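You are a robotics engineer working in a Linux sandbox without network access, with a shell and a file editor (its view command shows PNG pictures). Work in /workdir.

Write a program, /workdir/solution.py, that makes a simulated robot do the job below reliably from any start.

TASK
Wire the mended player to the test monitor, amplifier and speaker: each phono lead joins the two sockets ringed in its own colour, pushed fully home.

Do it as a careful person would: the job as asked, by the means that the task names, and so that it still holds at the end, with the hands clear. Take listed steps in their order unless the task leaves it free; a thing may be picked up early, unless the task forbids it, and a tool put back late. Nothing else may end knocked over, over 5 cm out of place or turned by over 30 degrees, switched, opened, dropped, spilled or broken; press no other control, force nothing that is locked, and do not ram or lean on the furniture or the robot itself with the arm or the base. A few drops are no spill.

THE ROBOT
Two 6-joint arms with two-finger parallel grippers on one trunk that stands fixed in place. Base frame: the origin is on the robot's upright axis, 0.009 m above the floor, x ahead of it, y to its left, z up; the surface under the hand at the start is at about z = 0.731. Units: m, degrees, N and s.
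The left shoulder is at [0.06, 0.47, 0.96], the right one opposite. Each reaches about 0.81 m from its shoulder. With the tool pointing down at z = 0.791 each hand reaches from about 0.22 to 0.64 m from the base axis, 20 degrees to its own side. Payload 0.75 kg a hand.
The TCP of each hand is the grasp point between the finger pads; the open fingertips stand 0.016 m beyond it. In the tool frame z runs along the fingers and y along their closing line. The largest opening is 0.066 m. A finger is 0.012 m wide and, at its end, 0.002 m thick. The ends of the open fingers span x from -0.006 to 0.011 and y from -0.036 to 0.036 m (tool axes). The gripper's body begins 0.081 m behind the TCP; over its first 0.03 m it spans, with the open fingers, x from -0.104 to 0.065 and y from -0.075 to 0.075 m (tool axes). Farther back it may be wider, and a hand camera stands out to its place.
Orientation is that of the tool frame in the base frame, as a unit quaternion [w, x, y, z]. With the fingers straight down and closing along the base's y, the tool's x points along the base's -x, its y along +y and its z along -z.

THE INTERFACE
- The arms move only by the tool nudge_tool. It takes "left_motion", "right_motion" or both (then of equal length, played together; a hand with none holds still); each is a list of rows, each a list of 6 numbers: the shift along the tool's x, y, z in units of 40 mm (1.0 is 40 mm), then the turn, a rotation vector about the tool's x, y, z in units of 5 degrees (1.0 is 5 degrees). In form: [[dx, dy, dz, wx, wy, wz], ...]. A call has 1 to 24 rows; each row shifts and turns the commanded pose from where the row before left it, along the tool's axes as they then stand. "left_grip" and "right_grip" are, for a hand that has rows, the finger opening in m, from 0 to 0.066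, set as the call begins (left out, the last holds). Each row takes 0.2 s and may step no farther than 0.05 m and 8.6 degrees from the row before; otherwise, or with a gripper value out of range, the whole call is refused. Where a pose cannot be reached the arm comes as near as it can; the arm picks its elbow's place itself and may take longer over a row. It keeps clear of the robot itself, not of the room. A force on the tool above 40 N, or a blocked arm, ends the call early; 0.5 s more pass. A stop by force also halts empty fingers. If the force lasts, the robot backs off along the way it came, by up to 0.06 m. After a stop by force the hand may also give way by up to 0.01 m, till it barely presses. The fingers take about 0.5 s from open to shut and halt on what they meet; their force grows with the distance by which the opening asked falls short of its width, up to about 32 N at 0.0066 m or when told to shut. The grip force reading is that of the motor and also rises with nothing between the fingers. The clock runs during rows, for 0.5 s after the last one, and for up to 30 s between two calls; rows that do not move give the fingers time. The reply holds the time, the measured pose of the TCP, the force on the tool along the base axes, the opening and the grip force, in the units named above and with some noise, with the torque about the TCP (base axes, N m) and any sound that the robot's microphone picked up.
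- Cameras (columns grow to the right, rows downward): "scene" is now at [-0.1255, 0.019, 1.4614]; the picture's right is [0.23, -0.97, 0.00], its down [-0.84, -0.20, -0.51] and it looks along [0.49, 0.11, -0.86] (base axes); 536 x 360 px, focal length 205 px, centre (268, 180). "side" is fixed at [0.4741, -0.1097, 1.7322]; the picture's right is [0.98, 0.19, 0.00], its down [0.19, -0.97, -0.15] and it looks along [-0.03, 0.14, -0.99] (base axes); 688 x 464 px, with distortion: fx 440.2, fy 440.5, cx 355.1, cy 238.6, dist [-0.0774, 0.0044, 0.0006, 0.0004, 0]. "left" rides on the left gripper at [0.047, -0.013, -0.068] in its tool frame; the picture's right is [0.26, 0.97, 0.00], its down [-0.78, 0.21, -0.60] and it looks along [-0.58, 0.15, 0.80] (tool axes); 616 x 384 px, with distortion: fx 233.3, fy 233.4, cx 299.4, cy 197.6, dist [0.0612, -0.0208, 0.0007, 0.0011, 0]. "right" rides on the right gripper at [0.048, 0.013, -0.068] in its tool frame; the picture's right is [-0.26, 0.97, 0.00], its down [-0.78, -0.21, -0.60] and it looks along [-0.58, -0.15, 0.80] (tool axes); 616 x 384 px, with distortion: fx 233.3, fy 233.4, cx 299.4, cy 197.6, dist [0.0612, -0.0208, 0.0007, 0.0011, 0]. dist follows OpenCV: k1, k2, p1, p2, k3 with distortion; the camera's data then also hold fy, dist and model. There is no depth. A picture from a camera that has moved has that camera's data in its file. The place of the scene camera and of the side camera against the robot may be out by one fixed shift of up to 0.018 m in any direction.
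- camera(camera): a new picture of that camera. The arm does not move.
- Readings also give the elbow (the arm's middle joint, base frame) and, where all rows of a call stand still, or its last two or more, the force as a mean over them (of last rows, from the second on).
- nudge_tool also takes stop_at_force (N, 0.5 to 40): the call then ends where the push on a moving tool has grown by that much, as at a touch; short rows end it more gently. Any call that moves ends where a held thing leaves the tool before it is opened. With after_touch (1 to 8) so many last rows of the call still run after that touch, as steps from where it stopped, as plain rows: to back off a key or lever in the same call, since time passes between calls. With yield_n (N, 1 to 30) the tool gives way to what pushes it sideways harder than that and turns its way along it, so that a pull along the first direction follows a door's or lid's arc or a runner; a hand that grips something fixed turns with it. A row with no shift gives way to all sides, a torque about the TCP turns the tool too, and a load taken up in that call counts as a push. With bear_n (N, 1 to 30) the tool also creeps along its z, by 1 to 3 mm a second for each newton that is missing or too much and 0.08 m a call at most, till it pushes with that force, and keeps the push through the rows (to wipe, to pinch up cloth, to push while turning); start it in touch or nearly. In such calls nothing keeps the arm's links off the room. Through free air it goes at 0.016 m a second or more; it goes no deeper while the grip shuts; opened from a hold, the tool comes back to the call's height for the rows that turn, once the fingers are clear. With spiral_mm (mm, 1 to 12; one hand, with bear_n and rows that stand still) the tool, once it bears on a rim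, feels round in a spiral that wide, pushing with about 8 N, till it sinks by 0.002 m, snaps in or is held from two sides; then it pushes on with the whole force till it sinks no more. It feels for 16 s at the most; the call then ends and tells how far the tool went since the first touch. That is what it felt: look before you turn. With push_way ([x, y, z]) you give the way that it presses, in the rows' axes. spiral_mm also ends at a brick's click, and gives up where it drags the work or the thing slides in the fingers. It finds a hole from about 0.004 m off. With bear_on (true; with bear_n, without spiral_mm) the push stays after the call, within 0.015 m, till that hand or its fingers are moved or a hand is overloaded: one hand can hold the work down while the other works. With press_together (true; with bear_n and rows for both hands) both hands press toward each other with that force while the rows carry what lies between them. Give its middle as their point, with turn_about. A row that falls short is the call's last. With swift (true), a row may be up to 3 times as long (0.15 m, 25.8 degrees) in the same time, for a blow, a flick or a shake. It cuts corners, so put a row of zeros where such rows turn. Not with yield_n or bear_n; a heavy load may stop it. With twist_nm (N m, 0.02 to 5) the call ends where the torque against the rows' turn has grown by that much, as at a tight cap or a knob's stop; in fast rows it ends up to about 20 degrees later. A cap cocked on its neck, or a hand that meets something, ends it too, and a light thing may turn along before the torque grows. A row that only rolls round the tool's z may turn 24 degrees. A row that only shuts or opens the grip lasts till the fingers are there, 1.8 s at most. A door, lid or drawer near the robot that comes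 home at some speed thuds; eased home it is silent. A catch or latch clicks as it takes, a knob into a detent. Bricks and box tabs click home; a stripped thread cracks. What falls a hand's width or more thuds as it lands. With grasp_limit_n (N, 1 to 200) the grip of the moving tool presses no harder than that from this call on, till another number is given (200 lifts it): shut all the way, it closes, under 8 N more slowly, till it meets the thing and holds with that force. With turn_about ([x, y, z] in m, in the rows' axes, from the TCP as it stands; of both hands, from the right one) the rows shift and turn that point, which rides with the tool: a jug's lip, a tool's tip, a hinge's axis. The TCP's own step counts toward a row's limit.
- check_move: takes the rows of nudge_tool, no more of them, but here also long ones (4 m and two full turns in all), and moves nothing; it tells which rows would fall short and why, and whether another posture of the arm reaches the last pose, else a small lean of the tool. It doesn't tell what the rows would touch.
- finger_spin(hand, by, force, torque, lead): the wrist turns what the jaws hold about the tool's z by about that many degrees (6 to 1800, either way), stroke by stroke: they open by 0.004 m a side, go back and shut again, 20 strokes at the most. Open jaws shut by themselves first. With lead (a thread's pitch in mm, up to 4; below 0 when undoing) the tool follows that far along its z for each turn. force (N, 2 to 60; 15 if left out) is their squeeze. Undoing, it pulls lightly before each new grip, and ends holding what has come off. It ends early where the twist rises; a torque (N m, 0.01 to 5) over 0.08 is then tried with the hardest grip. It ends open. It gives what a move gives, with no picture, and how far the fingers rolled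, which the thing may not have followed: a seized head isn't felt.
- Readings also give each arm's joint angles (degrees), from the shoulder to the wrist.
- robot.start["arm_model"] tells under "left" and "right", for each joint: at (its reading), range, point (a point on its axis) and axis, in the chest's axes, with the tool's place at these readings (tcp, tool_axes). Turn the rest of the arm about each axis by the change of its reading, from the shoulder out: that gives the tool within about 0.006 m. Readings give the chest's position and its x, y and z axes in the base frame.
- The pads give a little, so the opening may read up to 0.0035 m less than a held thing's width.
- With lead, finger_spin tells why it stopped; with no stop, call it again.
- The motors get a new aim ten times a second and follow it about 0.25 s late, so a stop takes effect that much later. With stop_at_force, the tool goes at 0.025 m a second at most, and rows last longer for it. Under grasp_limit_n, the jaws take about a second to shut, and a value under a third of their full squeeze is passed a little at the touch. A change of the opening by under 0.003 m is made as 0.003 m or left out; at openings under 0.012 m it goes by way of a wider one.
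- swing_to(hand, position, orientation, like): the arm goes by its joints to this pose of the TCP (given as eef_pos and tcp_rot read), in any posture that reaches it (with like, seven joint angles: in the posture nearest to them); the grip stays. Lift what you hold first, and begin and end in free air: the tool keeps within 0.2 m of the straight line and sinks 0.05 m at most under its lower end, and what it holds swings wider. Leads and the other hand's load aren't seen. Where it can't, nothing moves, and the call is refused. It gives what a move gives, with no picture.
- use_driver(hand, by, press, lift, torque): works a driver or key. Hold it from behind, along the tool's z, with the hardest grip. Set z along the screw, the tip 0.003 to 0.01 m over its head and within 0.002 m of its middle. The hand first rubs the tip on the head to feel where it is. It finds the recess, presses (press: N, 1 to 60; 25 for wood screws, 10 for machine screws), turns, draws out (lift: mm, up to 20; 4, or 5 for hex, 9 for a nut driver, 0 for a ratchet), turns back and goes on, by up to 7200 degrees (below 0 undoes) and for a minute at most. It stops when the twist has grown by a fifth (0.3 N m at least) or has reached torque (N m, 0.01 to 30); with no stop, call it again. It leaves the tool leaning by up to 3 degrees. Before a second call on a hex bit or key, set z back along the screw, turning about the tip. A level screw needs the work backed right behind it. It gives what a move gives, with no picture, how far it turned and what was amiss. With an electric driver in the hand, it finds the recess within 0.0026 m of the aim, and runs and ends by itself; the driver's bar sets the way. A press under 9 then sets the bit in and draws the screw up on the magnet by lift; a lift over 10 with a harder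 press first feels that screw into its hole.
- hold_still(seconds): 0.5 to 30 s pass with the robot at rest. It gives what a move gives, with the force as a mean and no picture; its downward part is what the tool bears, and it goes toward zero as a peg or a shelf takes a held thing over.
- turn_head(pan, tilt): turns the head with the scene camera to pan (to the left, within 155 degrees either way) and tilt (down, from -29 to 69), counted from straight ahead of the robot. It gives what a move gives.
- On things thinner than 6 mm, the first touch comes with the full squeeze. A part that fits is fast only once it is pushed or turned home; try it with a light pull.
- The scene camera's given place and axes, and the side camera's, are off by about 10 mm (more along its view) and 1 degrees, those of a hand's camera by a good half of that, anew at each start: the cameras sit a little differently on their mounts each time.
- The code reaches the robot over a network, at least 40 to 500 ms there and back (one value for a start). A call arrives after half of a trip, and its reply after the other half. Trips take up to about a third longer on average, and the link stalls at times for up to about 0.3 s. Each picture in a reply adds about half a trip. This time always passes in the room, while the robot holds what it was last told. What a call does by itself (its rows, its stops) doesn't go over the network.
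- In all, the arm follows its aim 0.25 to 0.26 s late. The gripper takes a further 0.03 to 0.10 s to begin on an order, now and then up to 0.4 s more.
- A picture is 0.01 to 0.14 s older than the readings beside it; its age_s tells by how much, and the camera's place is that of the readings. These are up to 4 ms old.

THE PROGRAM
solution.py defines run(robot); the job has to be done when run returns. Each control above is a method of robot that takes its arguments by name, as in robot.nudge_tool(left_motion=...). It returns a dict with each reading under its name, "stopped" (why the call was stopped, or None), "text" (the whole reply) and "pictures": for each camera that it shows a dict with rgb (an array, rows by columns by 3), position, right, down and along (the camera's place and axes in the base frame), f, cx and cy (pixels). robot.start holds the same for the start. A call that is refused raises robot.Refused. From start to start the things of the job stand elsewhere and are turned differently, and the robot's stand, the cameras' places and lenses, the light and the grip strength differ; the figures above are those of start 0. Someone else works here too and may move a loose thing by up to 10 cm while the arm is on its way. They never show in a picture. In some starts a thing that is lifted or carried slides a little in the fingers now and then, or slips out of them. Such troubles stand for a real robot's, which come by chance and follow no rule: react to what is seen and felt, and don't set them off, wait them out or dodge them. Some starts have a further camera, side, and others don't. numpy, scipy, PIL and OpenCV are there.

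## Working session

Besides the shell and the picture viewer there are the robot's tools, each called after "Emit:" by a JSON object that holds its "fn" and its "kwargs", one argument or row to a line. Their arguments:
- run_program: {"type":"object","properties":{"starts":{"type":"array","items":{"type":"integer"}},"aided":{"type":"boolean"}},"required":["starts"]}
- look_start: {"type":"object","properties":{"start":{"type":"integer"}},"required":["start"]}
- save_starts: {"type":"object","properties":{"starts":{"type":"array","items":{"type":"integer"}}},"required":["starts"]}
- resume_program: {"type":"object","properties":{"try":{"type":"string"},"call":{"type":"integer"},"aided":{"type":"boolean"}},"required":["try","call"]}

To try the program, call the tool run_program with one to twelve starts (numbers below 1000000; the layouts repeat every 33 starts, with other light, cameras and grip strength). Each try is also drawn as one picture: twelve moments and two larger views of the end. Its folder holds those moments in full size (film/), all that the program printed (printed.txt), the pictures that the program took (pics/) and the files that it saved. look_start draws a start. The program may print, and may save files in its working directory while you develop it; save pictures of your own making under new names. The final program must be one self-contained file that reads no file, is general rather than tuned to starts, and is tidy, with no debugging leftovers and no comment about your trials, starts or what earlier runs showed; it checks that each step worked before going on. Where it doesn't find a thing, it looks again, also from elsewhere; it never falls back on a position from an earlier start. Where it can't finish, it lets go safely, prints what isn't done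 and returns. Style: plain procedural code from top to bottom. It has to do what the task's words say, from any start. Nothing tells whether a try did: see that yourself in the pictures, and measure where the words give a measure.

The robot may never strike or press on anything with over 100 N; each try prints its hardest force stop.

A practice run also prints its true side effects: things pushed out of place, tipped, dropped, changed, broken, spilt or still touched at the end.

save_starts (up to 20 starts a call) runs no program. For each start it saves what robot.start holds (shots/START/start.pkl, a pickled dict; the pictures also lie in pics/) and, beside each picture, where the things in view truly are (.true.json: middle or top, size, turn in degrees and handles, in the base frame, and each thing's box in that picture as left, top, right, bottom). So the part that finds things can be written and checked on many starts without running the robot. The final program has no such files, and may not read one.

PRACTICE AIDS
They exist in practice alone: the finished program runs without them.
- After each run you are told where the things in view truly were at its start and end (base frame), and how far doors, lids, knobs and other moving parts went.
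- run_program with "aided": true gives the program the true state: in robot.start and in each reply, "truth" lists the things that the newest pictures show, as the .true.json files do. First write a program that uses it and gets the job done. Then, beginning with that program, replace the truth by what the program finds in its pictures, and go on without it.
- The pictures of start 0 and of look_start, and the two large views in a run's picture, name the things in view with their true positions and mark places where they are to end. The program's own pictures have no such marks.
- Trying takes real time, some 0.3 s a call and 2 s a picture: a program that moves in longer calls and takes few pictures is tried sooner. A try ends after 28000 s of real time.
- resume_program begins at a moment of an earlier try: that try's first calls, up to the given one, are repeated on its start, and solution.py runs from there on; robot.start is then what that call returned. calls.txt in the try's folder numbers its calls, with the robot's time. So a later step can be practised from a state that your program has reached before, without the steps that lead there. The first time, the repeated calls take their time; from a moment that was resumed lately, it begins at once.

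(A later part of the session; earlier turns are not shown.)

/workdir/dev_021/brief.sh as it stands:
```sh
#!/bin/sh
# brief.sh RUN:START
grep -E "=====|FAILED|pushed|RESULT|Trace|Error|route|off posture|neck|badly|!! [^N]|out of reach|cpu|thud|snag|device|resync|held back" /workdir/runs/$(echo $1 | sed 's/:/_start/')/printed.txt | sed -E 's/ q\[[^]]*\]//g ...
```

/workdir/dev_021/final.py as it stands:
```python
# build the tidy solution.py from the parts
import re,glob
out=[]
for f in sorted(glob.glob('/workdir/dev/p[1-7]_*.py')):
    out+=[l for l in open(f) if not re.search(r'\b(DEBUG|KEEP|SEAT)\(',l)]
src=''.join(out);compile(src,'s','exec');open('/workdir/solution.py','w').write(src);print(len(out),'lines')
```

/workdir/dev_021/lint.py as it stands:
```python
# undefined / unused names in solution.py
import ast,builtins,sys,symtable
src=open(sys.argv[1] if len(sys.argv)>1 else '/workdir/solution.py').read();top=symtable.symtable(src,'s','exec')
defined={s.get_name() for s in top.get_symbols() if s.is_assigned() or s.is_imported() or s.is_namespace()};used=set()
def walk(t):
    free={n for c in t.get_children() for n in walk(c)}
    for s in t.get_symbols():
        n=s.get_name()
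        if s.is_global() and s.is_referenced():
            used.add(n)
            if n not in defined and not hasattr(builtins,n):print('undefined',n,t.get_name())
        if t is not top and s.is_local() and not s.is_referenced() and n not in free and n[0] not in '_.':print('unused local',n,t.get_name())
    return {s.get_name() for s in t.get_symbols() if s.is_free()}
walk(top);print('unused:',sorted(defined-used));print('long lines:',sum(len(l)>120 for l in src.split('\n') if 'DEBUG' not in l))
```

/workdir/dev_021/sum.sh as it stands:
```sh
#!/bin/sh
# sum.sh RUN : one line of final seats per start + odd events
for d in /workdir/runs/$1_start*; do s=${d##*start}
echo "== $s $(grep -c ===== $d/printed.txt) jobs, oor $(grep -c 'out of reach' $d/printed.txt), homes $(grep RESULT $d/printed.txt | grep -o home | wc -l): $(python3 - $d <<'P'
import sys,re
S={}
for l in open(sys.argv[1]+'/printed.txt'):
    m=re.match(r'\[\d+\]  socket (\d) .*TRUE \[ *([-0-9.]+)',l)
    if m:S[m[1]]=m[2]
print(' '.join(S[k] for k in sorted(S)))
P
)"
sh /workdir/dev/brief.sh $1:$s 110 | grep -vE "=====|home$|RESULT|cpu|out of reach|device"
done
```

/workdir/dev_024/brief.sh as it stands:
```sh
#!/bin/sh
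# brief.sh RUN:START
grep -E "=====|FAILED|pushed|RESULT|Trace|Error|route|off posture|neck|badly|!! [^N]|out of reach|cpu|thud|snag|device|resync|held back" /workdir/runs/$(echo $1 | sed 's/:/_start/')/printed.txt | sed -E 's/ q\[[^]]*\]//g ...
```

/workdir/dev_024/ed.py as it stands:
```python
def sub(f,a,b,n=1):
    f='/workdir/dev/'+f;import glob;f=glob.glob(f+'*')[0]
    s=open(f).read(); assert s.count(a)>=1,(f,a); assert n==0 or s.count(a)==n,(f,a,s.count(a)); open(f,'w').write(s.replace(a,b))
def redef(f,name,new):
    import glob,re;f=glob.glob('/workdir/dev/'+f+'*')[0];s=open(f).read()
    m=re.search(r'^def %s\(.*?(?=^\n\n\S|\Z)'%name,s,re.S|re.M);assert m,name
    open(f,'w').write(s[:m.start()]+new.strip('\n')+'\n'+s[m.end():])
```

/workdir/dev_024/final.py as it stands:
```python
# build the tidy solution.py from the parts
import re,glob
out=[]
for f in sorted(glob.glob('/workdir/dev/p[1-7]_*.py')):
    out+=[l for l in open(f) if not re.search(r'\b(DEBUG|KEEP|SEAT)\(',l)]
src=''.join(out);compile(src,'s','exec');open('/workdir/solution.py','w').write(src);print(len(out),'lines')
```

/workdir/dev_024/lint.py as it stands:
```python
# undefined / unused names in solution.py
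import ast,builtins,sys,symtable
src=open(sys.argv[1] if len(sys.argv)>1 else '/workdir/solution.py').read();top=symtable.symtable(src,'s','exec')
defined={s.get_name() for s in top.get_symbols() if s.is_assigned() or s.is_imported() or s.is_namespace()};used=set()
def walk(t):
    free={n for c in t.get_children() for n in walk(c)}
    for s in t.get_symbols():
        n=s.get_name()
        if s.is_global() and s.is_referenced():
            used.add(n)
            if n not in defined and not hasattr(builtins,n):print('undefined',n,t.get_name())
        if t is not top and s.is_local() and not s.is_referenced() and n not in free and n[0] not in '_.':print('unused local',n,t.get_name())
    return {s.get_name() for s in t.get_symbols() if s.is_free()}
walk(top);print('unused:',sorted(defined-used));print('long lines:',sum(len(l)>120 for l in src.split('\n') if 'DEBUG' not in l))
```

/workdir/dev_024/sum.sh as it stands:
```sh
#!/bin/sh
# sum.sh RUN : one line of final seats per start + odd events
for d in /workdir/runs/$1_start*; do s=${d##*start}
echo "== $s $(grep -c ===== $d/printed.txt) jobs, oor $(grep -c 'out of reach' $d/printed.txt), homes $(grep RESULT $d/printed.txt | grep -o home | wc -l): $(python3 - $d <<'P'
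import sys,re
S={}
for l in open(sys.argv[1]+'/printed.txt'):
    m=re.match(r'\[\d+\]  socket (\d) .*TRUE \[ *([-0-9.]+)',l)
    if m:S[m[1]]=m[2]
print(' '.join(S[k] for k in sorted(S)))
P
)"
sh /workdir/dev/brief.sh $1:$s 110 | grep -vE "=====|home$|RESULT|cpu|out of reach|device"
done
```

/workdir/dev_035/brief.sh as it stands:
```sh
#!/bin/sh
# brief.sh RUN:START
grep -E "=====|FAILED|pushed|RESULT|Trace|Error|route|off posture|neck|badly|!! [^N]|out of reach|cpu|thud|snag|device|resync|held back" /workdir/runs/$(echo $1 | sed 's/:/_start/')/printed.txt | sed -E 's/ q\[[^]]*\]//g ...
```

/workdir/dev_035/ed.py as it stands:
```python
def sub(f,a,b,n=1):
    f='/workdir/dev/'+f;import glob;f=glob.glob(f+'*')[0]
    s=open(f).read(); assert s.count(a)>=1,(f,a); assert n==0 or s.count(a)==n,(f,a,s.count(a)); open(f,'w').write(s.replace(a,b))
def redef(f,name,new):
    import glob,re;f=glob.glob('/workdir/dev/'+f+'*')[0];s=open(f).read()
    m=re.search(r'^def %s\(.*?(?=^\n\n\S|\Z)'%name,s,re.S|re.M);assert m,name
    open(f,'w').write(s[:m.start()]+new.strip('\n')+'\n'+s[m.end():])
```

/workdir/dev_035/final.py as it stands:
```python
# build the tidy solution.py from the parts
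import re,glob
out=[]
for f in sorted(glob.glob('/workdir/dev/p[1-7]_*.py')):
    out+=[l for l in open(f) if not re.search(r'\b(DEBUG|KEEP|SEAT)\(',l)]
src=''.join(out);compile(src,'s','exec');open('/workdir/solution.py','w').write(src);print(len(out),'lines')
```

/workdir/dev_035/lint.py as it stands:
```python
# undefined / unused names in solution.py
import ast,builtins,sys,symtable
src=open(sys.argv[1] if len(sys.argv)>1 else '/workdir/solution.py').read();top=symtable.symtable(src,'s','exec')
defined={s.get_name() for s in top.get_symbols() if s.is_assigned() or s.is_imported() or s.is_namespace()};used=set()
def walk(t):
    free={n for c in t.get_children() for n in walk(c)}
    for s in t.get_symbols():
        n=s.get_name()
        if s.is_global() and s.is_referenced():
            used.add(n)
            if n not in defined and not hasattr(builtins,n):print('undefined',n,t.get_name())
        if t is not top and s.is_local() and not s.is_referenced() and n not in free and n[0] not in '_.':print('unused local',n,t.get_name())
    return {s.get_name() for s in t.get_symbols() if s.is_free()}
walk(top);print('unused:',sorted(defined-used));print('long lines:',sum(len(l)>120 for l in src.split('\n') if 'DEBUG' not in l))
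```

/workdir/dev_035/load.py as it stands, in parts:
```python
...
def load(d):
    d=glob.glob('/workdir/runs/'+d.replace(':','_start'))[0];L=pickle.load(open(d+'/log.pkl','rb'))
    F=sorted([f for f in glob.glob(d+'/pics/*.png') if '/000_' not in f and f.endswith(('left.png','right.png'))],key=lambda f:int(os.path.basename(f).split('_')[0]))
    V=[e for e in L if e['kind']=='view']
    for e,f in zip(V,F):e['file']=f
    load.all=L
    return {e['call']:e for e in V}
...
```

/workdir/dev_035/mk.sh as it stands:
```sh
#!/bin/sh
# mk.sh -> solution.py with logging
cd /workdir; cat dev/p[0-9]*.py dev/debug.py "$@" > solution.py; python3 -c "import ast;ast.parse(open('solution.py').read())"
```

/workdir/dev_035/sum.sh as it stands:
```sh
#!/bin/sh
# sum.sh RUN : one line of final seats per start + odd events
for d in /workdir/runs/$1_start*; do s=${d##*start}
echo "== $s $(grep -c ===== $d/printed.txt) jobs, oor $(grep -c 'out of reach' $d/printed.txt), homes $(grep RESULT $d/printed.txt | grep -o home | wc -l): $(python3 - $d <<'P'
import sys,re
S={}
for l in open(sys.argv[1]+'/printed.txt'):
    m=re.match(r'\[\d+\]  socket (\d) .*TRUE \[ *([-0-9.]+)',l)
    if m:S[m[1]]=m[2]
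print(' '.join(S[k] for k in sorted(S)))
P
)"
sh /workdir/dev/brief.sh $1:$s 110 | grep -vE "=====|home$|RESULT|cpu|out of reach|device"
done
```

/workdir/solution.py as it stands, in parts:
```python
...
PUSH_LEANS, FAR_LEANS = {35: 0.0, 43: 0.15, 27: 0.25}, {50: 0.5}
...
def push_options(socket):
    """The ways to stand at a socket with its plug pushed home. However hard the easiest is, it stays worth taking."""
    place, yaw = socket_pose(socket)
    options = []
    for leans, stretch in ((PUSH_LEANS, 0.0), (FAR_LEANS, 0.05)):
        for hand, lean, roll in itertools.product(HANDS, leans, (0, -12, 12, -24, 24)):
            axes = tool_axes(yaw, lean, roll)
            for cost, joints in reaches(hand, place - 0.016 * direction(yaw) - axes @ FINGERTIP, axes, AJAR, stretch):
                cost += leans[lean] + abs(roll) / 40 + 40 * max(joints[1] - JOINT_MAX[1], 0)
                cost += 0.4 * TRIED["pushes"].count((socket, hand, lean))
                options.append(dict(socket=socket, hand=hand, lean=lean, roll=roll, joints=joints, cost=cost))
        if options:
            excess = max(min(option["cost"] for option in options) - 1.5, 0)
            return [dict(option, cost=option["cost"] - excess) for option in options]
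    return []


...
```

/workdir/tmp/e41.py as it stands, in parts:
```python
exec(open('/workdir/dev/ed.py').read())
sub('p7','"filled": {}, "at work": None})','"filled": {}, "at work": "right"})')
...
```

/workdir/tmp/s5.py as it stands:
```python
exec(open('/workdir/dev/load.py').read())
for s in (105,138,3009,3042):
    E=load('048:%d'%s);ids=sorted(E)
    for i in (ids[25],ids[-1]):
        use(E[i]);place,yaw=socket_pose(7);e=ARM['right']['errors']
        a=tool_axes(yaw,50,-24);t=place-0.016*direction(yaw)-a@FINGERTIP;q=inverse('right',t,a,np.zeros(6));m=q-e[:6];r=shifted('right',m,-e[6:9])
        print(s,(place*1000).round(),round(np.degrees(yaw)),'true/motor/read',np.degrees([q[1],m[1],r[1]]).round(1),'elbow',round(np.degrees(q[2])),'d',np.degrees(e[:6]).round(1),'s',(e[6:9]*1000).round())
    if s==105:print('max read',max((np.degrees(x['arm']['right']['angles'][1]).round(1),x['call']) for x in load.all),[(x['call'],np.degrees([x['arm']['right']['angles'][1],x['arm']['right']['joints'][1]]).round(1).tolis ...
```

```bash
cd /workdir
awk -F'[][]' '($2>=203&&$2<=470)||($2>=925&&$2<=975)' runs/048_start105/printed.txt | sed 's/  */ /g' | cut -c1-140; python3 - <<'E'
import pickle,numpy as np
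L=pickle.load(open('/workdir/runs/048_start105/log.pkl','rb'))
print([(x['call'],round(x['depth']*1000),round(x['est']),round(x['aside'][2]*1000,1),float(np.degrees(x['arm']['right']['angles'][1]).round(1))) for x in L if x['kind']=='push' and 203<x['call']<270][::2].__repr__().replace('np.float64',''))
E
```

```text
[203] scan 7 of 7 r(548,-136,126) r(584,-111,126 c0.1) y(307,65,-40 c1.0) w(509,-16,-64) w(371,-55,3 c1.0) y(278,31,-39 c1.0) b(335,-137,134
[203] ===== right 50/0/0 c0.0 q[ 29 48 95 53 67 -140] ('blue', [335.0, -137.0], 134) -> right 50/None/-24 c1.5 q[ 18 69 42 10 15 -42] 7
[208] look 1 [0.1 0.9 0.2] 6.344 [-1.3 -1.3 -0.4] 0.938 0.969 -0.428 0.028
[212] look 0 [-0.3 0.2 -0.2] 6.129 [-0.2 -0.2 0.4] 0.906 0.969 -0.342 0.017
[214] at 0.013 [ 0.4 -0.3 0.2] [-5.1 -2.2 3.3]
[215] at 0 [0.1 0.1 0.9] [-5.4 -2.8 2.9]
[216] look 0 [ 0.2 -0.2 0.1] 6.268 [ 0.2 0.2 -0.1] 0.938 0.917 -0.41 0.017
[216] at 0 [0.4 0. 0.7] [-5.4 -2.8 2.9]
[217] shut 10.8 [ 0.7 -0.8 3. ]
[219] held [ 0.1 -0. 0.1] [ 0.1 -0.9 0.1] 0.9 -0.199 1
[229] ring [-0.9 -0.1 0.5] 48 2
[232] held [ 0.5 -0.2 -0. ] [0. 0.5 0. ] 1.0 0.275 1
[237] ring [-0. 0.6 -0.1]
[260] !! None ['heard: snap']
[262] pushed 22 3.68 16.548 [-2. -8.4 -0.8] home
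[266] socket 7 [-1.8 -0.7 0.3] -0.55 35 proud -0.438 0.531 TRUE [ 1.5 -0.6 -0.5] tilt 90
[277] scan 6 of 6 r(548,-136,125) r(584,-111,126) y(307,65,-40 c1.0) w(509,-16,-65) w(372,-55,3 c1.0) y(277,32,-40 c0.9)
[277] ===== left 35/30/0 c1.4 q[-50 58 64 19 26 -30] ('white', [509.0, -16.0], -65) -> left 35/None/-12 c1.2 q[ -53 53 67 43 59 -120] 2
[280] look 1 [ 0.5 0.2 -0. ] 6.194 [ 0.9 0.5 -1. ] 0.938 0.938 0.089 0.028
[286] look 1 [-0.7 0.4 0.8] 6.945 [ 0.3 0.2 -0.3] 0.938 0.953 0.008 0.03
[289] at 0.013 [ 1.1 -0.2 1.5] [ 0.3 0.6 -2.4]
[291] at 0 [ 0.4 -0.1 1.4] [-4.1 5.3 3.3]
[292] look 1 [ 0.1 -0.1 -0.1] 6.824 [-0.2 -0.1 0.2] 0.938 0.917 0.044 0.03
[292] at 0 [ 0.4 -0.2 1.5] [-4.1 5.3 3.3]
[293] shut 11.2 [-1.5 0.2 1.7]
[295] held [-3.9 0. -0.9] [-1.1 3.5 -1.8] 0.783 -0.527 7
[304] ring [ 0. -1.6 -0.6] 48 2
[307] held [-0.3 -0. 0.5] [-0.3 0.1 -0.5] 0.957 -0.715 1
[310] ring [ 0.3 -1.6 -0.7]
[358] pushed 38 -9.506 13.237 [-10.7 -12.9 -3.6] missed
[360] missed
[361] FAILED push
[361] put back ('left 35/0/0 c0.6 q[ -66 57 66 42 57 -100]', ('white', [401.0, 3.0], 11)) [566.5 37.3 769.7]
[378] scan 6 of 6 r(548,-137,126) r(584,-111,126) y(307,65,-40 c1.0) w(406,-9,-8 c0.1) w(366,-48,-19) y(275,31,-54 c1.0)
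[378] ===== right -20/160/10 c2.5 q[28 65 43 21 59 91] ('red', [584.0, -111.0], 126) -> right -20/180/0 c0.0 q[30 47 81 26 48 93] ('red', [4
[382] look 1 [0.3 0.3 1.3] 7.558 [ 0.4 0.3 -0.1] 1.0 1.0 0.066 0.028
[386] look 1 [0.1 0.3 0.2] 7.755 [0.5 0.3 0.3] 0.938 0.969 0.115 0.026
[389] at 0.013 [ 0.5 0.9 -1.8] [14.3 7. -4.5]
[393] at 0 [0. 0.8 1.7] [-11.2 -6.3 1.9]
[394] look 1 [-0.1 0.1 1. ] 8.779 [-0. -0. 0.] 0.969 0.948 -0.1 0.026
[394] at 0 [-0.1 0.7 0.7] [-11.2 -6.3 1.9]
[395] shut 10.4 [-6.5 -4.7 1.8]
[397] held [ 2.4 0.2 -0.3] [ 0. -2.5 -0.2] 0.846 -0.573 1
[404] settle held back [ -4.8 -7.1 -13.4] 6.186
[418] scan 6 of 6 r(475,-145,134) r(544,-135,99) w(406,-9,-7 c0.2) y(307,65,-41 c1.0) w(368,-52,-3 c1.0) y(275,31,-53 c0.6)
[418] ===== right 43/-15/0 c0.5 q[ 22 53 77 60 44 -105] ('red', [544.0, -135.0], 99) -> right 43/None/0 c1.6 q[ 31 60 56 17 23 -22] 5
[423] look 1 [-0.2 0.6 -0.5] 5.757 [-0. -0. -0.6] 0.969 0.969 0.078 0.028
[429] look 1 [-0.3 -1.5 1.3] 7.038 [-0.2 -0. 0.3] 1.0 0.984 -0.176 0.024
[431] at 0.013 [ 0.4 0.4 -0.2] [-2.8 0. -2.5]
[434] at 0 [0.4 0.5 0.1] [1.3 0.8 1.8]
[435] look 0 [ 0.1 0.3 -0.2] 6.805 [-0.2 -0. 0.3] 0.969 0.99 -0.162 0.024
[435] at 0 [0.1 0.7 0.4] [1.3 0.8 1.8]
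[436] shut 11.1 [1.6 1.4 2.3]
[438] held [-0.4 -0.1 -0.1] [-0.7 -1.5 -0.8] 1.0 -0.177 1
[446] ring [0.4 0.7 1.9] 48 2
[449] held [-0. 0. 0.1] [0.1 0.3 0.2] 1.0 -0.062 1
[453] ring [ 2.7 3. -0.3]
[470] !! None ['heard: snap']
[928] ring [0.7 0.5 0. ] 41 1
[931] held [0.9 0.7 0.2] [3.7 0.3 3.3] 1.0 0.834 1
[933] ring [ 0.8 0.6 -0.2]
[965] !! stopped in row 5 (right hand): the force on the tool passed its limit at 40 N (the readings are from after the stop); the commanded
[966] pushed 23 10.562 26.086 [-5.8 -4.4 4.1] stuck
[970] socket 4 [-5.8 -3.1 -0.4] -0.282 34 proud 0.676 0.656 TRUE [-2.6 -0.6 0.5] tilt 89
[970] check 4 -50 None
[973] socket 4 [1.1 1. 0.3] -0.0 28 proud 1.918 1.0 TRUE [-2.6 -0.6 0.5] tilt 89
[973] check 4 45 filled
[975] socket 4 [-1.2 -1.3 -0.1] -0.462 35 proud 0.567 0.594 TRUE [-2.6 -0.6 0.5] tilt 89
[(240, -7, 0, (0.4), 64.6), (242, -2, 0, (-0.2), 65.7), (244, 1, 1, (0.8), 66.3), (246, 4, 1, (-0.2), 67.5), (248, 6, 2, (-0.3), 68.1), (250, 7, 5, (-0.3), 68.3), (252, 7, 8, (-0.2), 68.1), (254, 8, 10, (0.5), 68.3), (256, 9, 12, (0.9), 68.5), (258, 11, 13, (2.0), 69.0), (260, 14, 14, (0.3), 70.1), (262, 15, 17, (-0.3), 70.5)]
```

```bash
cd /workdir && python3 - <<'E'
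exec(open('/workdir/dev/ed.py').read())
sub('p5','(FAR_LEANS, 0.05)','(FAR_LEANS, 0.09)')
E
python3 dev/final.py && python3 dev/lint.py | grep -v "unused local"; cp solution.py solution_049_tidy.py; sh dev/mk.sh; grep -c DEBUG solution.py
```

```text
1864 lines
unused: ['run']
long lines: 0
35
```

Emit:
{"fn": "run_program", "kwargs": {
  "starts": [138,3009,3042,3108,308,341,344,311],
  "aided": true
}}

```text
start 138: the program ran to its end; ended at 1920 s after 1062 calls; force stops 0; side effects: none; picture: runs/049_start138/film.png
truly, at the start (base frame, m): yellow phono lead middle [0.188, 0.137, 0.735]; yellow phono plug middle [0.278, 0.03, 0.738], turned 48.0 degrees; yellow phono plug middle [0.307, 0.063, 0.738], turned 45.0 degrees; white phono lead middle [0.456, 0.101, 0.735]; white phono plug middle [0.464, -0.038, 0.738], turned -166.0 degrees; white phono plug middle [0.507, -0.028, 0.738], turned -167.0 degrees; red phono lead middle [0.64, -0.234, 0.735]; red phono plug middle [0.543, -0.135, 0.738], turned 33.0 degrees; red phono plug middle [0.578, -0.109, 0.738], turned -141.0 degrees; blue phono lead middle [0.432, -0.229, 0.735]; blue phono plug middle [0.331, -0.133, 0.738], turned -142.0 degrees; blue phono plug middle [0.366, -0.106, 0.738], turned -142.0 degrees; test monitor middle [0.394, 0.343, 0.829], turned -46.0 degrees; mended player middle [0.568, 0.173, 0.767], turned -50.0 degrees
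truly, at the end (base frame, m): yellow phono lead middle [0.292, 0.177, 0.748]; yellow phono plug middle [0.345, 0.247, 0.768], turned 130.0 degrees; yellow phono plug middle [0.441, 0.163, 0.768], turned -37.0 degrees; white phono lead middle [0.461, -0.018, 0.75]; white phono plug middle [0.608, -0.034, 0.767], turned 129.0 degrees; white phono plug middle [0.498, 0.093, 0.768], turned -48.0 degrees; red phono lead middle [0.495, -0.102, 0.745]; red phono plug middle [0.538, 0.048, 0.768], turned 139.0 degrees; red phono plug middle [0.647, -0.08, 0.768], turned 135.0 degrees; blue phono lead middle [0.638, -0.267, 0.747]; blue phono plug middle [0.769, -0.224, 0.768], turned 130.0 degrees; test monitor middle [0.394, 0.343, 0.829], turned -46.0 degrees; blue cloth middle [0.118, 0.603, 0.752], its own corners [[0.248, 0.65, 0.733], [0.165, 0.678, 0.733], [0.029, 0.609, 0.733], [0.07, 0.455, 0.751]], 28% lying open; mended player middle [0.57, 0.174, 0.767], turned -50.0 degrees

start 3009: the program ran to its end; ended at 1817 s after 941 calls; force stops 2, the hardest at 40 N; side effects: none; picture: runs/049_start3009/film.png
truly, at the start (base frame, m): yellow phono lead middle [0.188, 0.137, 0.734]; yellow phono plug middle [0.278, 0.03, 0.738], turned 48.0 degrees; yellow phono plug middle [0.307, 0.063, 0.738], turned 45.0 degrees; white phono lead middle [0.456, 0.101, 0.734]; white phono plug middle [0.464, -0.038, 0.738], turned -166.0 degrees; white phono plug middle [0.507, -0.028, 0.738], turned -167.0 degrees; red phono lead middle [0.64, -0.234, 0.734]; red phono plug middle [0.543, -0.135, 0.738], turned 33.0 degrees; red phono plug middle [0.578, -0.109, 0.738], turned -141.0 degrees; blue phono lead middle [0.432, -0.229, 0.734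]; blue phono plug middle [0.331, -0.133, 0.738], turned -142.0 degrees; blue phono plug middle [0.366, -0.106, 0.738], turned -142.0 degrees; test monitor middle [0.394, 0.343, 0.828], turned -46.0 degrees; mended player middle [0.568, 0.173, 0.766], turned -50.0 degrees; test amplifier middle [0.733, -0.022, 0.775], turned -50.0 degrees
truly, at the end (base frame, m): yellow phono lead middle [0.293, 0.168, 0.747]; yellow phono plug middle [0.345, 0.247, 0.767], turned 130.0 degrees; yellow phono plug middle [0.441, 0.163, 0.767], turned -45.0 degrees; white phono lead middle [0.481, -0.03, 0.755]; white phono plug middle [0.609, -0.035, 0.767], turned 131.0 degrees; white phono plug middle [0.499, 0.094, 0.767], turned 113.0 degrees; red phono lead middle [0.494, -0.101, 0.75]; red phono plug middle [0.538, 0.048, 0.767], turned 135.0 degrees; red phono plug middle [0.648, -0.081, 0.768], turned -44.0 degrees; blue phono lead middle [0.635, -0.262, 0.746]; blue phono plug middle [0.769, -0.224, 0.768], turned 129.0 degrees; blue phono plug middle [0.7, -0.142, 0.767], turned 145.0 degrees; test monitor middle [0.394, 0.343, 0.828], turned -46.0 degrees; blue cloth middle [0.117, 0.603, 0.751], its own corners [[0.248, 0.651, 0.732], [0.165, 0.678, 0.732], [0.029, 0.609, 0.732], [0.072, 0.454, 0.75]], 28% lying open; mended player middle [0.57, 0.174, 0.766], turned -50.0 degrees

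start 3042: the program ran to its end; ended at 1440 s after 890 calls; force stops 0; side effects: screen cloth is still touched; picture: runs/049_start3042/film.png
truly, at the start (base frame, m): yellow phono lead middle [0.188, 0.137, 0.734]; yellow phono plug middle [0.278, 0.03, 0.738], turned 48.0 degrees; yellow phono plug middle [0.307, 0.063, 0.738], turned 45.0 degrees; white phono lead middle [0.456, 0.101, 0.734]; white phono plug middle [0.464, -0.038, 0.738], turned -166.0 degrees; white phono plug middle [0.507, -0.028, 0.738], turned -167.0 degrees; red phono lead middle [0.64, -0.234, 0.734]; red phono plug middle [0.543, -0.135, 0.738], turned 33.0 degrees; red phono plug middle [0.578, -0.109, 0.738], turned -141.0 degrees; blue phono lead middle [0.432, -0.229, 0.734]; blue phono plug middle [0.331, -0.133, 0.738], turned -142.0 degrees; blue phono plug middle [0.366, -0.106, 0.738], turned -142.0 degrees; test monitor middle [0.394, 0.343, 0.828], turned -46.0 degrees; mended player middle [0.568, 0.173, 0.766], turned -50.0 degrees
truly, at the end (base frame, m): yellow phono lead middle [0.292, 0.177, 0.747]; yellow phono plug middle [0.345, 0.247, 0.768], turned 134.0 degrees; yellow phono plug middle [0.441, 0.163, 0.767], turned -44.0 degrees; white phono lead middle [0.458, 0.015, 0.752]; white phono plug middle [0.5, 0.094, 0.768], turned 131.0 degrees; white phono plug middle [0.609, -0.036, 0.768], turned 132.0 degrees; red phono lead middle [0.507, -0.097, 0.749]; red phono plug middle [0.648, -0.082, 0.767], turned 133.0 degrees; red phono plug middle [0.538, 0.048, 0.768], turned 128.0 degrees; blue phono lead middle [0.632, -0.259, 0.747]; blue phono plug middle [0.768, -0.224, 0.767], turned 130.0 degrees; blue phono plug middle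 [0.7, -0.143, 0.767], turned -76.0 degrees; test monitor middle [0.394, 0.343, 0.828], turned -46.0 degrees; blue cloth middle [0.116, 0.603, 0.75], its own corners [[0.248, 0.651, 0.732], [0.165, 0.678, 0.732], [0.024, 0.607, 0.732], [0.063, 0.454, 0.747]], 29% lying open; mended player middle [0.57, 0.174, 0.766], turned -50.0 degrees

start 3108: the program ran to its end; ended at 1531 s after 865 calls; force stops 0; side effects: none; picture: runs/049_start3108/film.png
truly, at the start (base frame, m): yellow phono lead middle [0.188, 0.137, 0.733]; yellow phono plug middle [0.278, 0.03, 0.737], turned 48.0 degrees; yellow phono plug middle [0.307, 0.063, 0.737], turned 45.0 degrees; white phono lead middle [0.456, 0.101, 0.733]; white phono plug middle [0.464, -0.038, 0.737], turned -166.0 degrees; white phono plug middle [0.507, -0.028, 0.737], turned -167.0 degrees; red phono lead middle [0.64, -0.234, 0.733]; red phono plug middle [0.543, -0.135, 0.737], turned 33.0 degrees; red phono plug middle [0.578, -0.109, 0.737], turned -141.0 degrees; blue phono lead middle [0.432, -0.229, 0.733]; blue phono plug middle [0.331, -0.133, 0.737], turned -142.0 degrees; blue phono plug middle [0.366, -0.106, 0.737], turned -142.0 degrees; test monitor middle [0.394, 0.343, 0.827], turned -46.0 degrees; mended player middle [0.568, 0.173, 0.765], turned -50.0 degrees
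truly, at the end (base frame, m): yellow phono lead middle [0.293, 0.166, 0.748]; yellow phono plug middle [0.345, 0.247, 0.767], turned 138.0 degrees; yellow phono plug middle [0.441, 0.163, 0.766], turned 125.0 degrees; white phono lead middle [0.447, -0.018, 0.758]; white phono plug middle [0.609, -0.035, 0.767], turned 131.0 degrees; white phono plug middle [0.499, 0.095, 0.766], turned -51.0 degrees; red phono lead middle [0.492, -0.097, 0.746]; red phono plug middle [0.538, 0.049, 0.766], turned -56.0 degrees; red phono plug middle [0.648, -0.08, 0.766], turned -54.0 degrees; blue phono lead middle [0.635, -0.264, 0.746]; blue phono plug middle [0.769, -0.227, 0.766], turned 131.0 degrees; blue phono plug middle [0.7, -0.142, 0.766], turned 138.0 degrees; test monitor middle [0.394, 0.343, 0.827], turned -46.0 degrees; blue cloth middle [0.118, 0.603, 0.751], its own corners [[0.248, 0.651, 0.731], [0.165, 0.678, 0.731], [0.029, 0.609, 0.731], [0.071, 0.453, 0.749]], 28% lying open; mended player middle [0.57, 0.174, 0.765], turned -50.0 degrees

start 308: the program ran to its end; ended at 1728 s after 1044 calls; force stops 0; side effects: none; picture: runs/049_start308/film.png
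truly, at the start (base frame, m): yellow phono lead middle [0.495, 0.077, 0.742]; yellow phono plug middle [0.431, -0.046, 0.745], turned -20.0 degrees; yellow phono plug middle [0.473, -0.06, 0.745], turned -20.0 degrees; white phono lead middle [0.412, 0.253, 0.742]; white phono plug middle [0.4, 0.114, 0.745], turned -175.0 degrees; white phono plug middle [0.443, 0.117, 0.745], turned 0.0 degrees; red phono lead middle [0.396, -0.292, 0.742]; red phono plug middle [0.42, -0.156, 0.745], turned -22.0 degrees; red phono plug middle [0.462, -0.17, 0.745], turned 167.0 degrees; blue phono lead middle [0.436, -0.214, 0.746]; blue phono plug middle [0.337, -0.119, 0.745], turned -143.0 degrees; blue phono plug middle [0.373, -0.094, 0.745], turned -145.0 degrees; test monitor middle [0.572, 0.281, 0.835], turned -85.0 degrees; mended player middle [0.595, 0.052, 0.774], turned -85.0 degrees; test amplifier middle [0.615, -0.202, 0.782], turned -85.0 degrees; test speaker middle [0.629, -0.392, 0.84], turned -85.0 degrees
truly, at the end (base frame, m): yellow phono lead middle [0.411, 0.176, 0.774]; yellow phono plug middle [0.474, 0.238, 0.775], turned -86.0 degrees; yellow phono plug middle [0.485, 0.12, 0.776], turned 97.0 degrees; white phono lead middle [0.379, -0.063, 0.761]; white phono plug middle [0.492, 0.03, 0.775], turned 95.0 degrees; white phono plug middle [0.506, -0.141, 0.775], turned 88.0 degrees; red phono lead middle [0.375, -0.131, 0.754]; red phono plug middle [0.497, -0.03, 0.775], turned 142.0 degrees; red phono plug middle [0.511, -0.201, 0.775], turned -95.0 degrees; blue phono lead middle [0.46, -0.361, 0.759]; blue phono plug middle [0.525, -0.39, 0.775], turned -80.0 degrees; blue phono plug middle [0.517, -0.281, 0.775], turned 97.0 degrees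; test monitor middle [0.572, 0.281, 0.835], turned -85.0 degrees; test speaker middle [0.629, -0.392, 0.84], turned -85.0 degrees; blue cloth middle [0.481, 0.664, 0.76], its own corners [[0.614, 0.626, 0.74], [0.563, 0.697, 0.74], [0.412, 0.721, 0.74], [0.357, 0.573, 0.761]], 28% lying open; test amplifier middle [0.617, -0.203, 0.782], turned -85.0 degrees

start 341: the program ran to its end; ended at 4243 s after 1851 calls; force stops 0; side effects: none; picture: runs/049_start341/film.png
truly, at the start (base frame, m): yellow phono lead middle [0.45, 0.023, 0.745]; yellow phono plug middle [0.385, -0.1, 0.749], turned -20.0 degrees; yellow phono plug middle [0.427, -0.114, 0.749], turned -20.0 degrees; white phono lead middle [0.366, 0.199, 0.745]; white phono plug middle [0.354, 0.06, 0.749], turned -175.0 degrees; white phono plug middle [0.398, 0.063, 0.749], turned 0.0 degrees; red phono lead middle [0.35, -0.346, 0.745]; red phono plug middle [0.375, -0.209, 0.749], turned -22.0 degrees; red phono plug middle [0.416, -0.224, 0.749], turned 167.0 degrees; blue phono lead middle [0.39, -0.268, 0.749]; blue phono plug middle [0.291, -0.173, 0.749], turned -143.0 degrees; blue phono plug middle [0.327, -0.147, 0.749], turned -145.0 degrees; mended player middle [0.549, -0.002, 0.778], turned -85.0 degrees; test amplifier middle [0.569, -0.256, 0.786], turned -85.0 degrees; test monitor middle [0.527, 0.227, 0.839], turned -85.0 degrees; test speaker middle [0.583, -0.446, 0.844], turned -85.0 degrees
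truly, at the end (base frame, m): yellow phono lead middle [0.376, 0.03, 0.772]; yellow phono plug middle [0.418, 0.037, 0.779], turned 99.0 degrees; yellow phono plug middle [0.428, 0.183, 0.778], turned 96.0 degrees; white phono lead middle [0.398, -0.157, 0.773]; white phono plug middle [0.456, -0.204, 0.779], turned -84.0 degrees; white phono plug middle [0.435, -0.052, 0.778], turned -74.0 degrees; red phono lead middle [0.33, -0.189, 0.754]; red phono plug middle [0.448, -0.111, 0.778], turned 134.0 degrees; red phono plug middle [0.463, -0.263, 0.778], turned -91.0 degrees; blue phono lead middle [0.413, -0.414, 0.762]; blue phono plug middle [0.481, -0.444, 0.779], turned 92.0 degrees; blue phono plug middle [0.472, -0.343, 0.779], turned 98.0 degrees; test speaker middle [0.585, -0.446, 0.844], turned -86.0 degrees; test monitor middle [0.527, 0.227, 0.839], turned -85.0 degrees; blue cloth middle [0.435, 0.61, 0.764], its own corners [[0.568, 0.572, 0.743], [0.518, 0.643, 0.743], [0.367, 0.668, 0.743], [0.311, 0.519, 0.765]], 28% lying open; test amplifier middle [0.568, -0.262, 0.786], turned -84.0 degrees

start 344: the program ran to its end; ended at 1447 s after 888 calls; force stops 0; side effects: none; picture: runs/049_start344/film.png
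truly, at the start (base frame, m): yellow phono lead middle [0.372, 0.06, 0.75]; yellow phono plug middle [0.275, -0.04, 0.754], turned -36.0 degrees; yellow phono plug middle [0.311, -0.065, 0.754], turned -39.0 degrees; white phono lead middle [0.454, 0.016, 0.75]; white phono plug middle [0.401, -0.113, 0.754], turned 167.0 degrees; white phono plug middle [0.443, -0.123, 0.754], turned 167.0 degrees; red phono lead middle [0.4, -0.368, 0.751]; red phono plug middle [0.354, -0.24, 0.754], turned -168.0 degrees; red phono plug middle [0.397, -0.231, 0.754], turned -158.0 degrees; blue phono lead middle [0.336, -0.468, 0.75]; blue phono plug middle [0.323, -0.33, 0.754], turned 177.0 degrees; blue phono plug middle [0.367, -0.332, 0.754], turned 177.0 degrees; test speaker middle [0.525, -0.513, 0.849], turned -94.0 degrees; test amplifier middle [0.557, -0.323, 0.791], turned -95.0 degrees; test monitor middle [0.576, 0.163, 0.844], turned -95.0 degrees; mended player middle [0.58, -0.069, 0.782], turned -95.0 degrees
truly, at the end (base frame, m): yellow phono lead middle [0.389, 0.032, 0.765]; yellow phono plug middle [0.474, 0.125, 0.783], turned -76.0 degrees; yellow phono plug middle [0.484, 0.015, 0.783], turned 83.0 degrees; white phono lead middle [0.402, -0.093, 0.77]; white phono plug middle [0.476, -0.074, 0.783], turned -95.0 degrees; white phono plug middle [0.46, -0.243, 0.783], turned -96.0 degrees; red phono lead middle [0.369, -0.262, 0.769]; red phono plug middle [0.454, -0.303, 0.783], turned -97.0 degrees; red phono plug middle [0.47, -0.135, 0.783], turned 92.0 degrees; blue phono lead middle [0.331, -0.394, 0.762]; blue phono plug middle [0.423, -0.494, 0.783], turned 101.0 degrees; blue phono plug middle [0.446, -0.382, 0.783], turned 86.0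 degrees; test speaker middle [0.526, -0.513, 0.849], turned -95.0 degrees; test amplifier middle [0.558, -0.323, 0.791], turned -96.0 degrees; blue cloth middle [0.573, 0.553, 0.768], its own corners [[0.697, 0.493, 0.748], [0.659, 0.572, 0.748], [0.515, 0.622, 0.748], [0.435, 0.485, 0.769]], 28% lying open; test monitor middle [0.577, 0.157, 0.844], turned -92.0 degrees

start 311: the program ran to its end; ended at 1633 s after 1040 calls; force stops 0; side effects: none; picture: runs/049_start311/film.png
truly, at the start (base frame, m): yellow phono lead middle [0.381, 0.159, 0.745]; yellow phono plug middle [0.284, 0.06, 0.749], turned -36.0 degrees; yellow phono plug middle [0.32, 0.034, 0.749], turned -39.0 degrees; white phono lead middle [0.463, 0.116, 0.745]; white phono plug middle [0.41, -0.013, 0.749], turned 167.0 degrees; white phono plug middle [0.452, -0.023, 0.749], turned 167.0 degrees; red phono lead middle [0.409, -0.268, 0.746]; red phono plug middle [0.363, -0.14, 0.749], turned -168.0 degrees; red phono plug middle [0.406, -0.132, 0.749], turned -158.0 degrees; blue phono lead middle [0.346, -0.369, 0.745]; blue phono plug middle [0.332, -0.23, 0.749], turned 177.0 degrees; blue phono plug middle [0.376, -0.233, 0.749], turned 177.0 degrees; test monitor middle [0.585, 0.263, 0.839], turned -95.0 degrees; test amplifier middle [0.566, -0.223, 0.786], turned -95.0 degrees; mended player middle [0.589, 0.031, 0.777], turned -95.0 degrees; test speaker middle [0.534, -0.413, 0.844], turned -94.0 degrees
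truly, at the end (base frame, m): yellow phono lead middle [0.412, 0.208, 0.766]; yellow phono plug middle [0.489, 0.218, 0.779], turned 91.0 degrees; yellow phono plug middle [0.493, 0.115, 0.778], turned 82.0 degrees; white phono lead middle [0.408, -0.039, 0.759]; white phono plug middle [0.468, -0.146, 0.779], turned -94.0 degrees; white phono plug middle [0.485, 0.025, 0.778], turned -95.0 degrees; red phono lead middle [0.379, -0.178, 0.762]; red phono plug middle [0.48, -0.035, 0.779], turned 86.0 degrees; red phono plug middle [0.463, -0.205, 0.779], turned 86.0 degrees; blue phono lead middle [0.368, -0.318, 0.77]; blue phono plug middle [0.434, -0.394, 0.779], turned -97.0 degrees; blue phono plug middle [0.456, -0.285, 0.778], turned 99.0 degrees; test speaker middle [0.537, -0.413, 0.844], turned -95.0 degrees; test monitor middle [0.589, 0.254, 0.839], turned -90.0 degrees; test amplifier middle [0.567, -0.224, 0.786], turned -95.0 degrees; blue cloth middle [0.581, 0.653, 0.763], its own corners [[0.706, 0.593, 0.743], [0.668, 0.672, 0.743], [0.524, 0.721, 0.743], [0.444, 0.585, 0.765]], 28% lying open
```

```bash
cd /workdir
sh dev/sum.sh 049 | grep "^=="; python3 - <<'E'
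import pickle,numpy as np
L=pickle.load(open('/workdir/runs/049_start341/log.pkl','rb'));last=None
for x in L:
    for t in x.get('truth') or []:
        if 'player' in t['name']:
            p=np.r_[np.array(t['centre'][:2])*1000,t['yaw']+90]
            if last is None or abs(p-last).max()>3:print(x['call'],p.round(),end='; ');last=p
print()
for s in (3042,3009):
  L=pickle.load(open('/workdir/runs/049_start%d/log.pkl'%s,'rb'));last=None
  for x in L:
    for t in x.get('truth') or []:
        if 'cloth' in t['name']:
            c=[v for k,v in t.items() if 'corner' in k];p=np.array(c[0][3])*1000 if c else np.array(t['centre'])*1000
            if last is None or abs(p-last).max()>1.5:print(s,x['call'],p.round(),end='; ');last=p
E
sh dev/brief.sh 049:341 105 | grep -vE "pushed|RESULT|out of reach|resync|route" | head -60
```

```text
== 138 13 jobs, oor 5, homes 8: -0.5 -0.9 -2.2 -0.5 0.1 0.4 -0.4 0.6
== 3009 12 jobs, oor 1, homes 8: -0.5 -0.9 -0.8 -0.5 -1.2 -0.9 -0.2 1.3
== 3042 14 jobs, oor 1, homes 8: -0.5 -0.9 -0. -0.5 0.8 0.1 -0.7 0.4
== 308 11 jobs, oor 0, homes 8: 0. -1.1 -0.4 0.5 -0.2 -0.4 -1.4 1.1
== 3108 12 jobs, oor 0, homes 8: -0.5 -0.9 -0.2 0.1 -1.2 -0.2 -0.2 0.1
== 311 13 jobs, oor 1, homes 8: 1.4 -0. -0.2 0.1 -0.4 -0.3 -0.3 0.2
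== 341 25 jobs, oor 3, homes 8: -1.1 -0.7 -1. 0.5 -0.3 0.5 1.1 0.9
== 344 11 jobs, oor 0, homes 8: -0.4 0.1 -0.2 -0.8 -0.8 -0.5 -0.2 0.2
2 [549.  -2.   5.]; 138 [539. -10.  10.]; 1497 [551.  -6.   5.]; 1570 [538. -16.  11.]; 
3042 6 [137. 682. 741.]; 3042 122 [152. 682. 744.]; 3009 12 [136. 682. 758.]; [106] ===== left 30/20/10 c1.7 (yellow, [387, -97], -108) -> DRAW
[190] device 1 [-12.2 -15.5 4.8] 4
[242] ===== right 43/0/0 c0.0 (blue, [294, -174], 125) -> right 43/None/0 c0.8 7
[332] ===== right 43/0/0 c0.0 (blue, [325, -151], 116) -> right 43/None/0 c0.7 6
[411] ===== right 43/-30/0 c0.7 (red, [416, -226], 71) -> right 43/None/0 c0.8 5
[486] ===== right 43/0/0 c0.0 (red, [374, -211], 71) -> right 43/None/0 c0.7 3
[568] ===== left 15/20/10 c1.5 (white, [397, 68], -86) -> left 15/0/0 c0.0 (white, [331, -19], -25)
[601] ===== left 35/15/0 c0.2 (white, [335, -2], -49) -> left 35/None/-24 c2.0 2
[606] FAILED pick
[635] ===== right -20/0/0 c0.0 (white, [334, 2], -49) -> right -20/0/0 c0.0 (white, [325, -200], -55)
[684] ===== right 35/15/0 c0.5 (white, [348, 48], -6) -> right 35/None/0 c0.6 2
[699] settle held back [ -5.5 -9.2 -17.1] 12.176
[703] FAILED pick
[732] ===== right 35/0/0 c0.0 (white, [318, -183], -70) -> right 35/None/0 c0.8 2
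[825] ===== right 43/30/0 c0.8 (white, [350, 51], -7) -> right 43/None/0 c0.7 4
[874] FAILED push
[908] ===== left 30/160/0 c0.3 (yellow, [394, -19], 169) -> left 30/180/0 c0.0 (yellow, [316, 161], 65)
[976] ===== left 43/0/0 c0.0 (yellow, [318, 162], 71) -> left 43/None/0 c0.7 0
[1028] FAILED push
[1069] ===== left -20/180/0 c0.0 (yellow, [262, 156], 142) -> left -20/180/0 c0.0 (yellow, [336, 163], 65
[1121] ===== left 43/-15/0 c0.7 (yellow, [337, 162], 98) -> left 43/None/0 c1.1 0
[1222] ===== right 27/0/0 c0.3 (yellow, [306, -81], 1) -> right 27/None/12 c1.3 1
[1235] settle held back [ -1.4 -13.1 -10.7] 10.559
[1238] FAILED pick
[1244] ===== right 15/0/0 c0.0 (yellow, [299, -105], 6) -> right 15/0/0 c0.8 (yellow, [366, 45], 5)
[1279] ===== right 35/0/0 c0.1 (white, [389, -22], -9) -> right 35/None/0 c0.6 4
[1330] FAILED push
[1389] ===== right 43/15/0 c0.2 (white, [412, -112], -1) -> right 43/None/0 c1.1 4
[1409] FAILED pick
[1415] ===== right 35/0/0 c0.0 (yellow, [360, -112], 16) -> right 35/None/12 c0.9 1
[1492] !! stopped in row 6 (right hand): the arm was blocked; the commanded pose is now the measured one 
[1544] ===== right 35/30/0 c1.0 (white, [393, -52], -55) -> right 35/None/0 c1.0 4
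[1569] snag [-3.1 -0.6 0.3] [ 2.4 15.8 -8.7]
[1571] FAILED push
[1592] device 2 [-0.4 -8.9 1.4] 1
[1619] ===== right 27/0/0 c0.0 (white, [390, -109], -8) -> right 27/None/0 c0.9 4
[1641] snag [-4.5 -0.2 -0.5] [ 5.2 24. -12. ]
[1643] FAILED push
[1664] ===== right 43/0/0 c0.0 (white, [394, -162], -13) -> right 43/None/0 c1.1 4
[1686] snag [-3.9 0.2 0.1] [ 3.8 21.5 -12.5]
[1688] FAILED push
[1710] ===== right 27/0/0 c0.0 (white, [393, -158], -2) -> right 27/None/0 c1.3 4
[1730] snag [-3. -0. -0.6] [ 4.2 16.6 -9. ]
[1732] FAILED push
[1777] ===== right 35/0/0 c0.0 (white, [407, -197], -3) -> right 35/None/0 c1.4 4
[1851] cpu 298.531
```

```bash
cd /workdir && python3 dev/final.py && python3 dev/lint.py | grep -v "unused local"; grep -n -i -E "DEBUG|KEEP|truth|open\(|imwrite|\.save\(" solution.py | head -20; wc solution.py; cmp solution.py solution_049_tidy.py && echo same
```

```text
1864 lines
unused: ['run']
long lines: 0
393:    facing = np.maximum((sights * normal).sum(-1, keepdims=True), 0.02)
394:    depth = (toward * normal).sum(-1, keepdims=True) / facing
396:    slope = (unit(spokes) - normal * (unit(spokes) * sights).sum(-1, keepdims=True) / facing) @ axes[..., :2]
1680:    # Till the devices have been seen, the arms keep above them, as if the mat lay level with the tallest.
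 1864 12034 94645 solution.py
same
```

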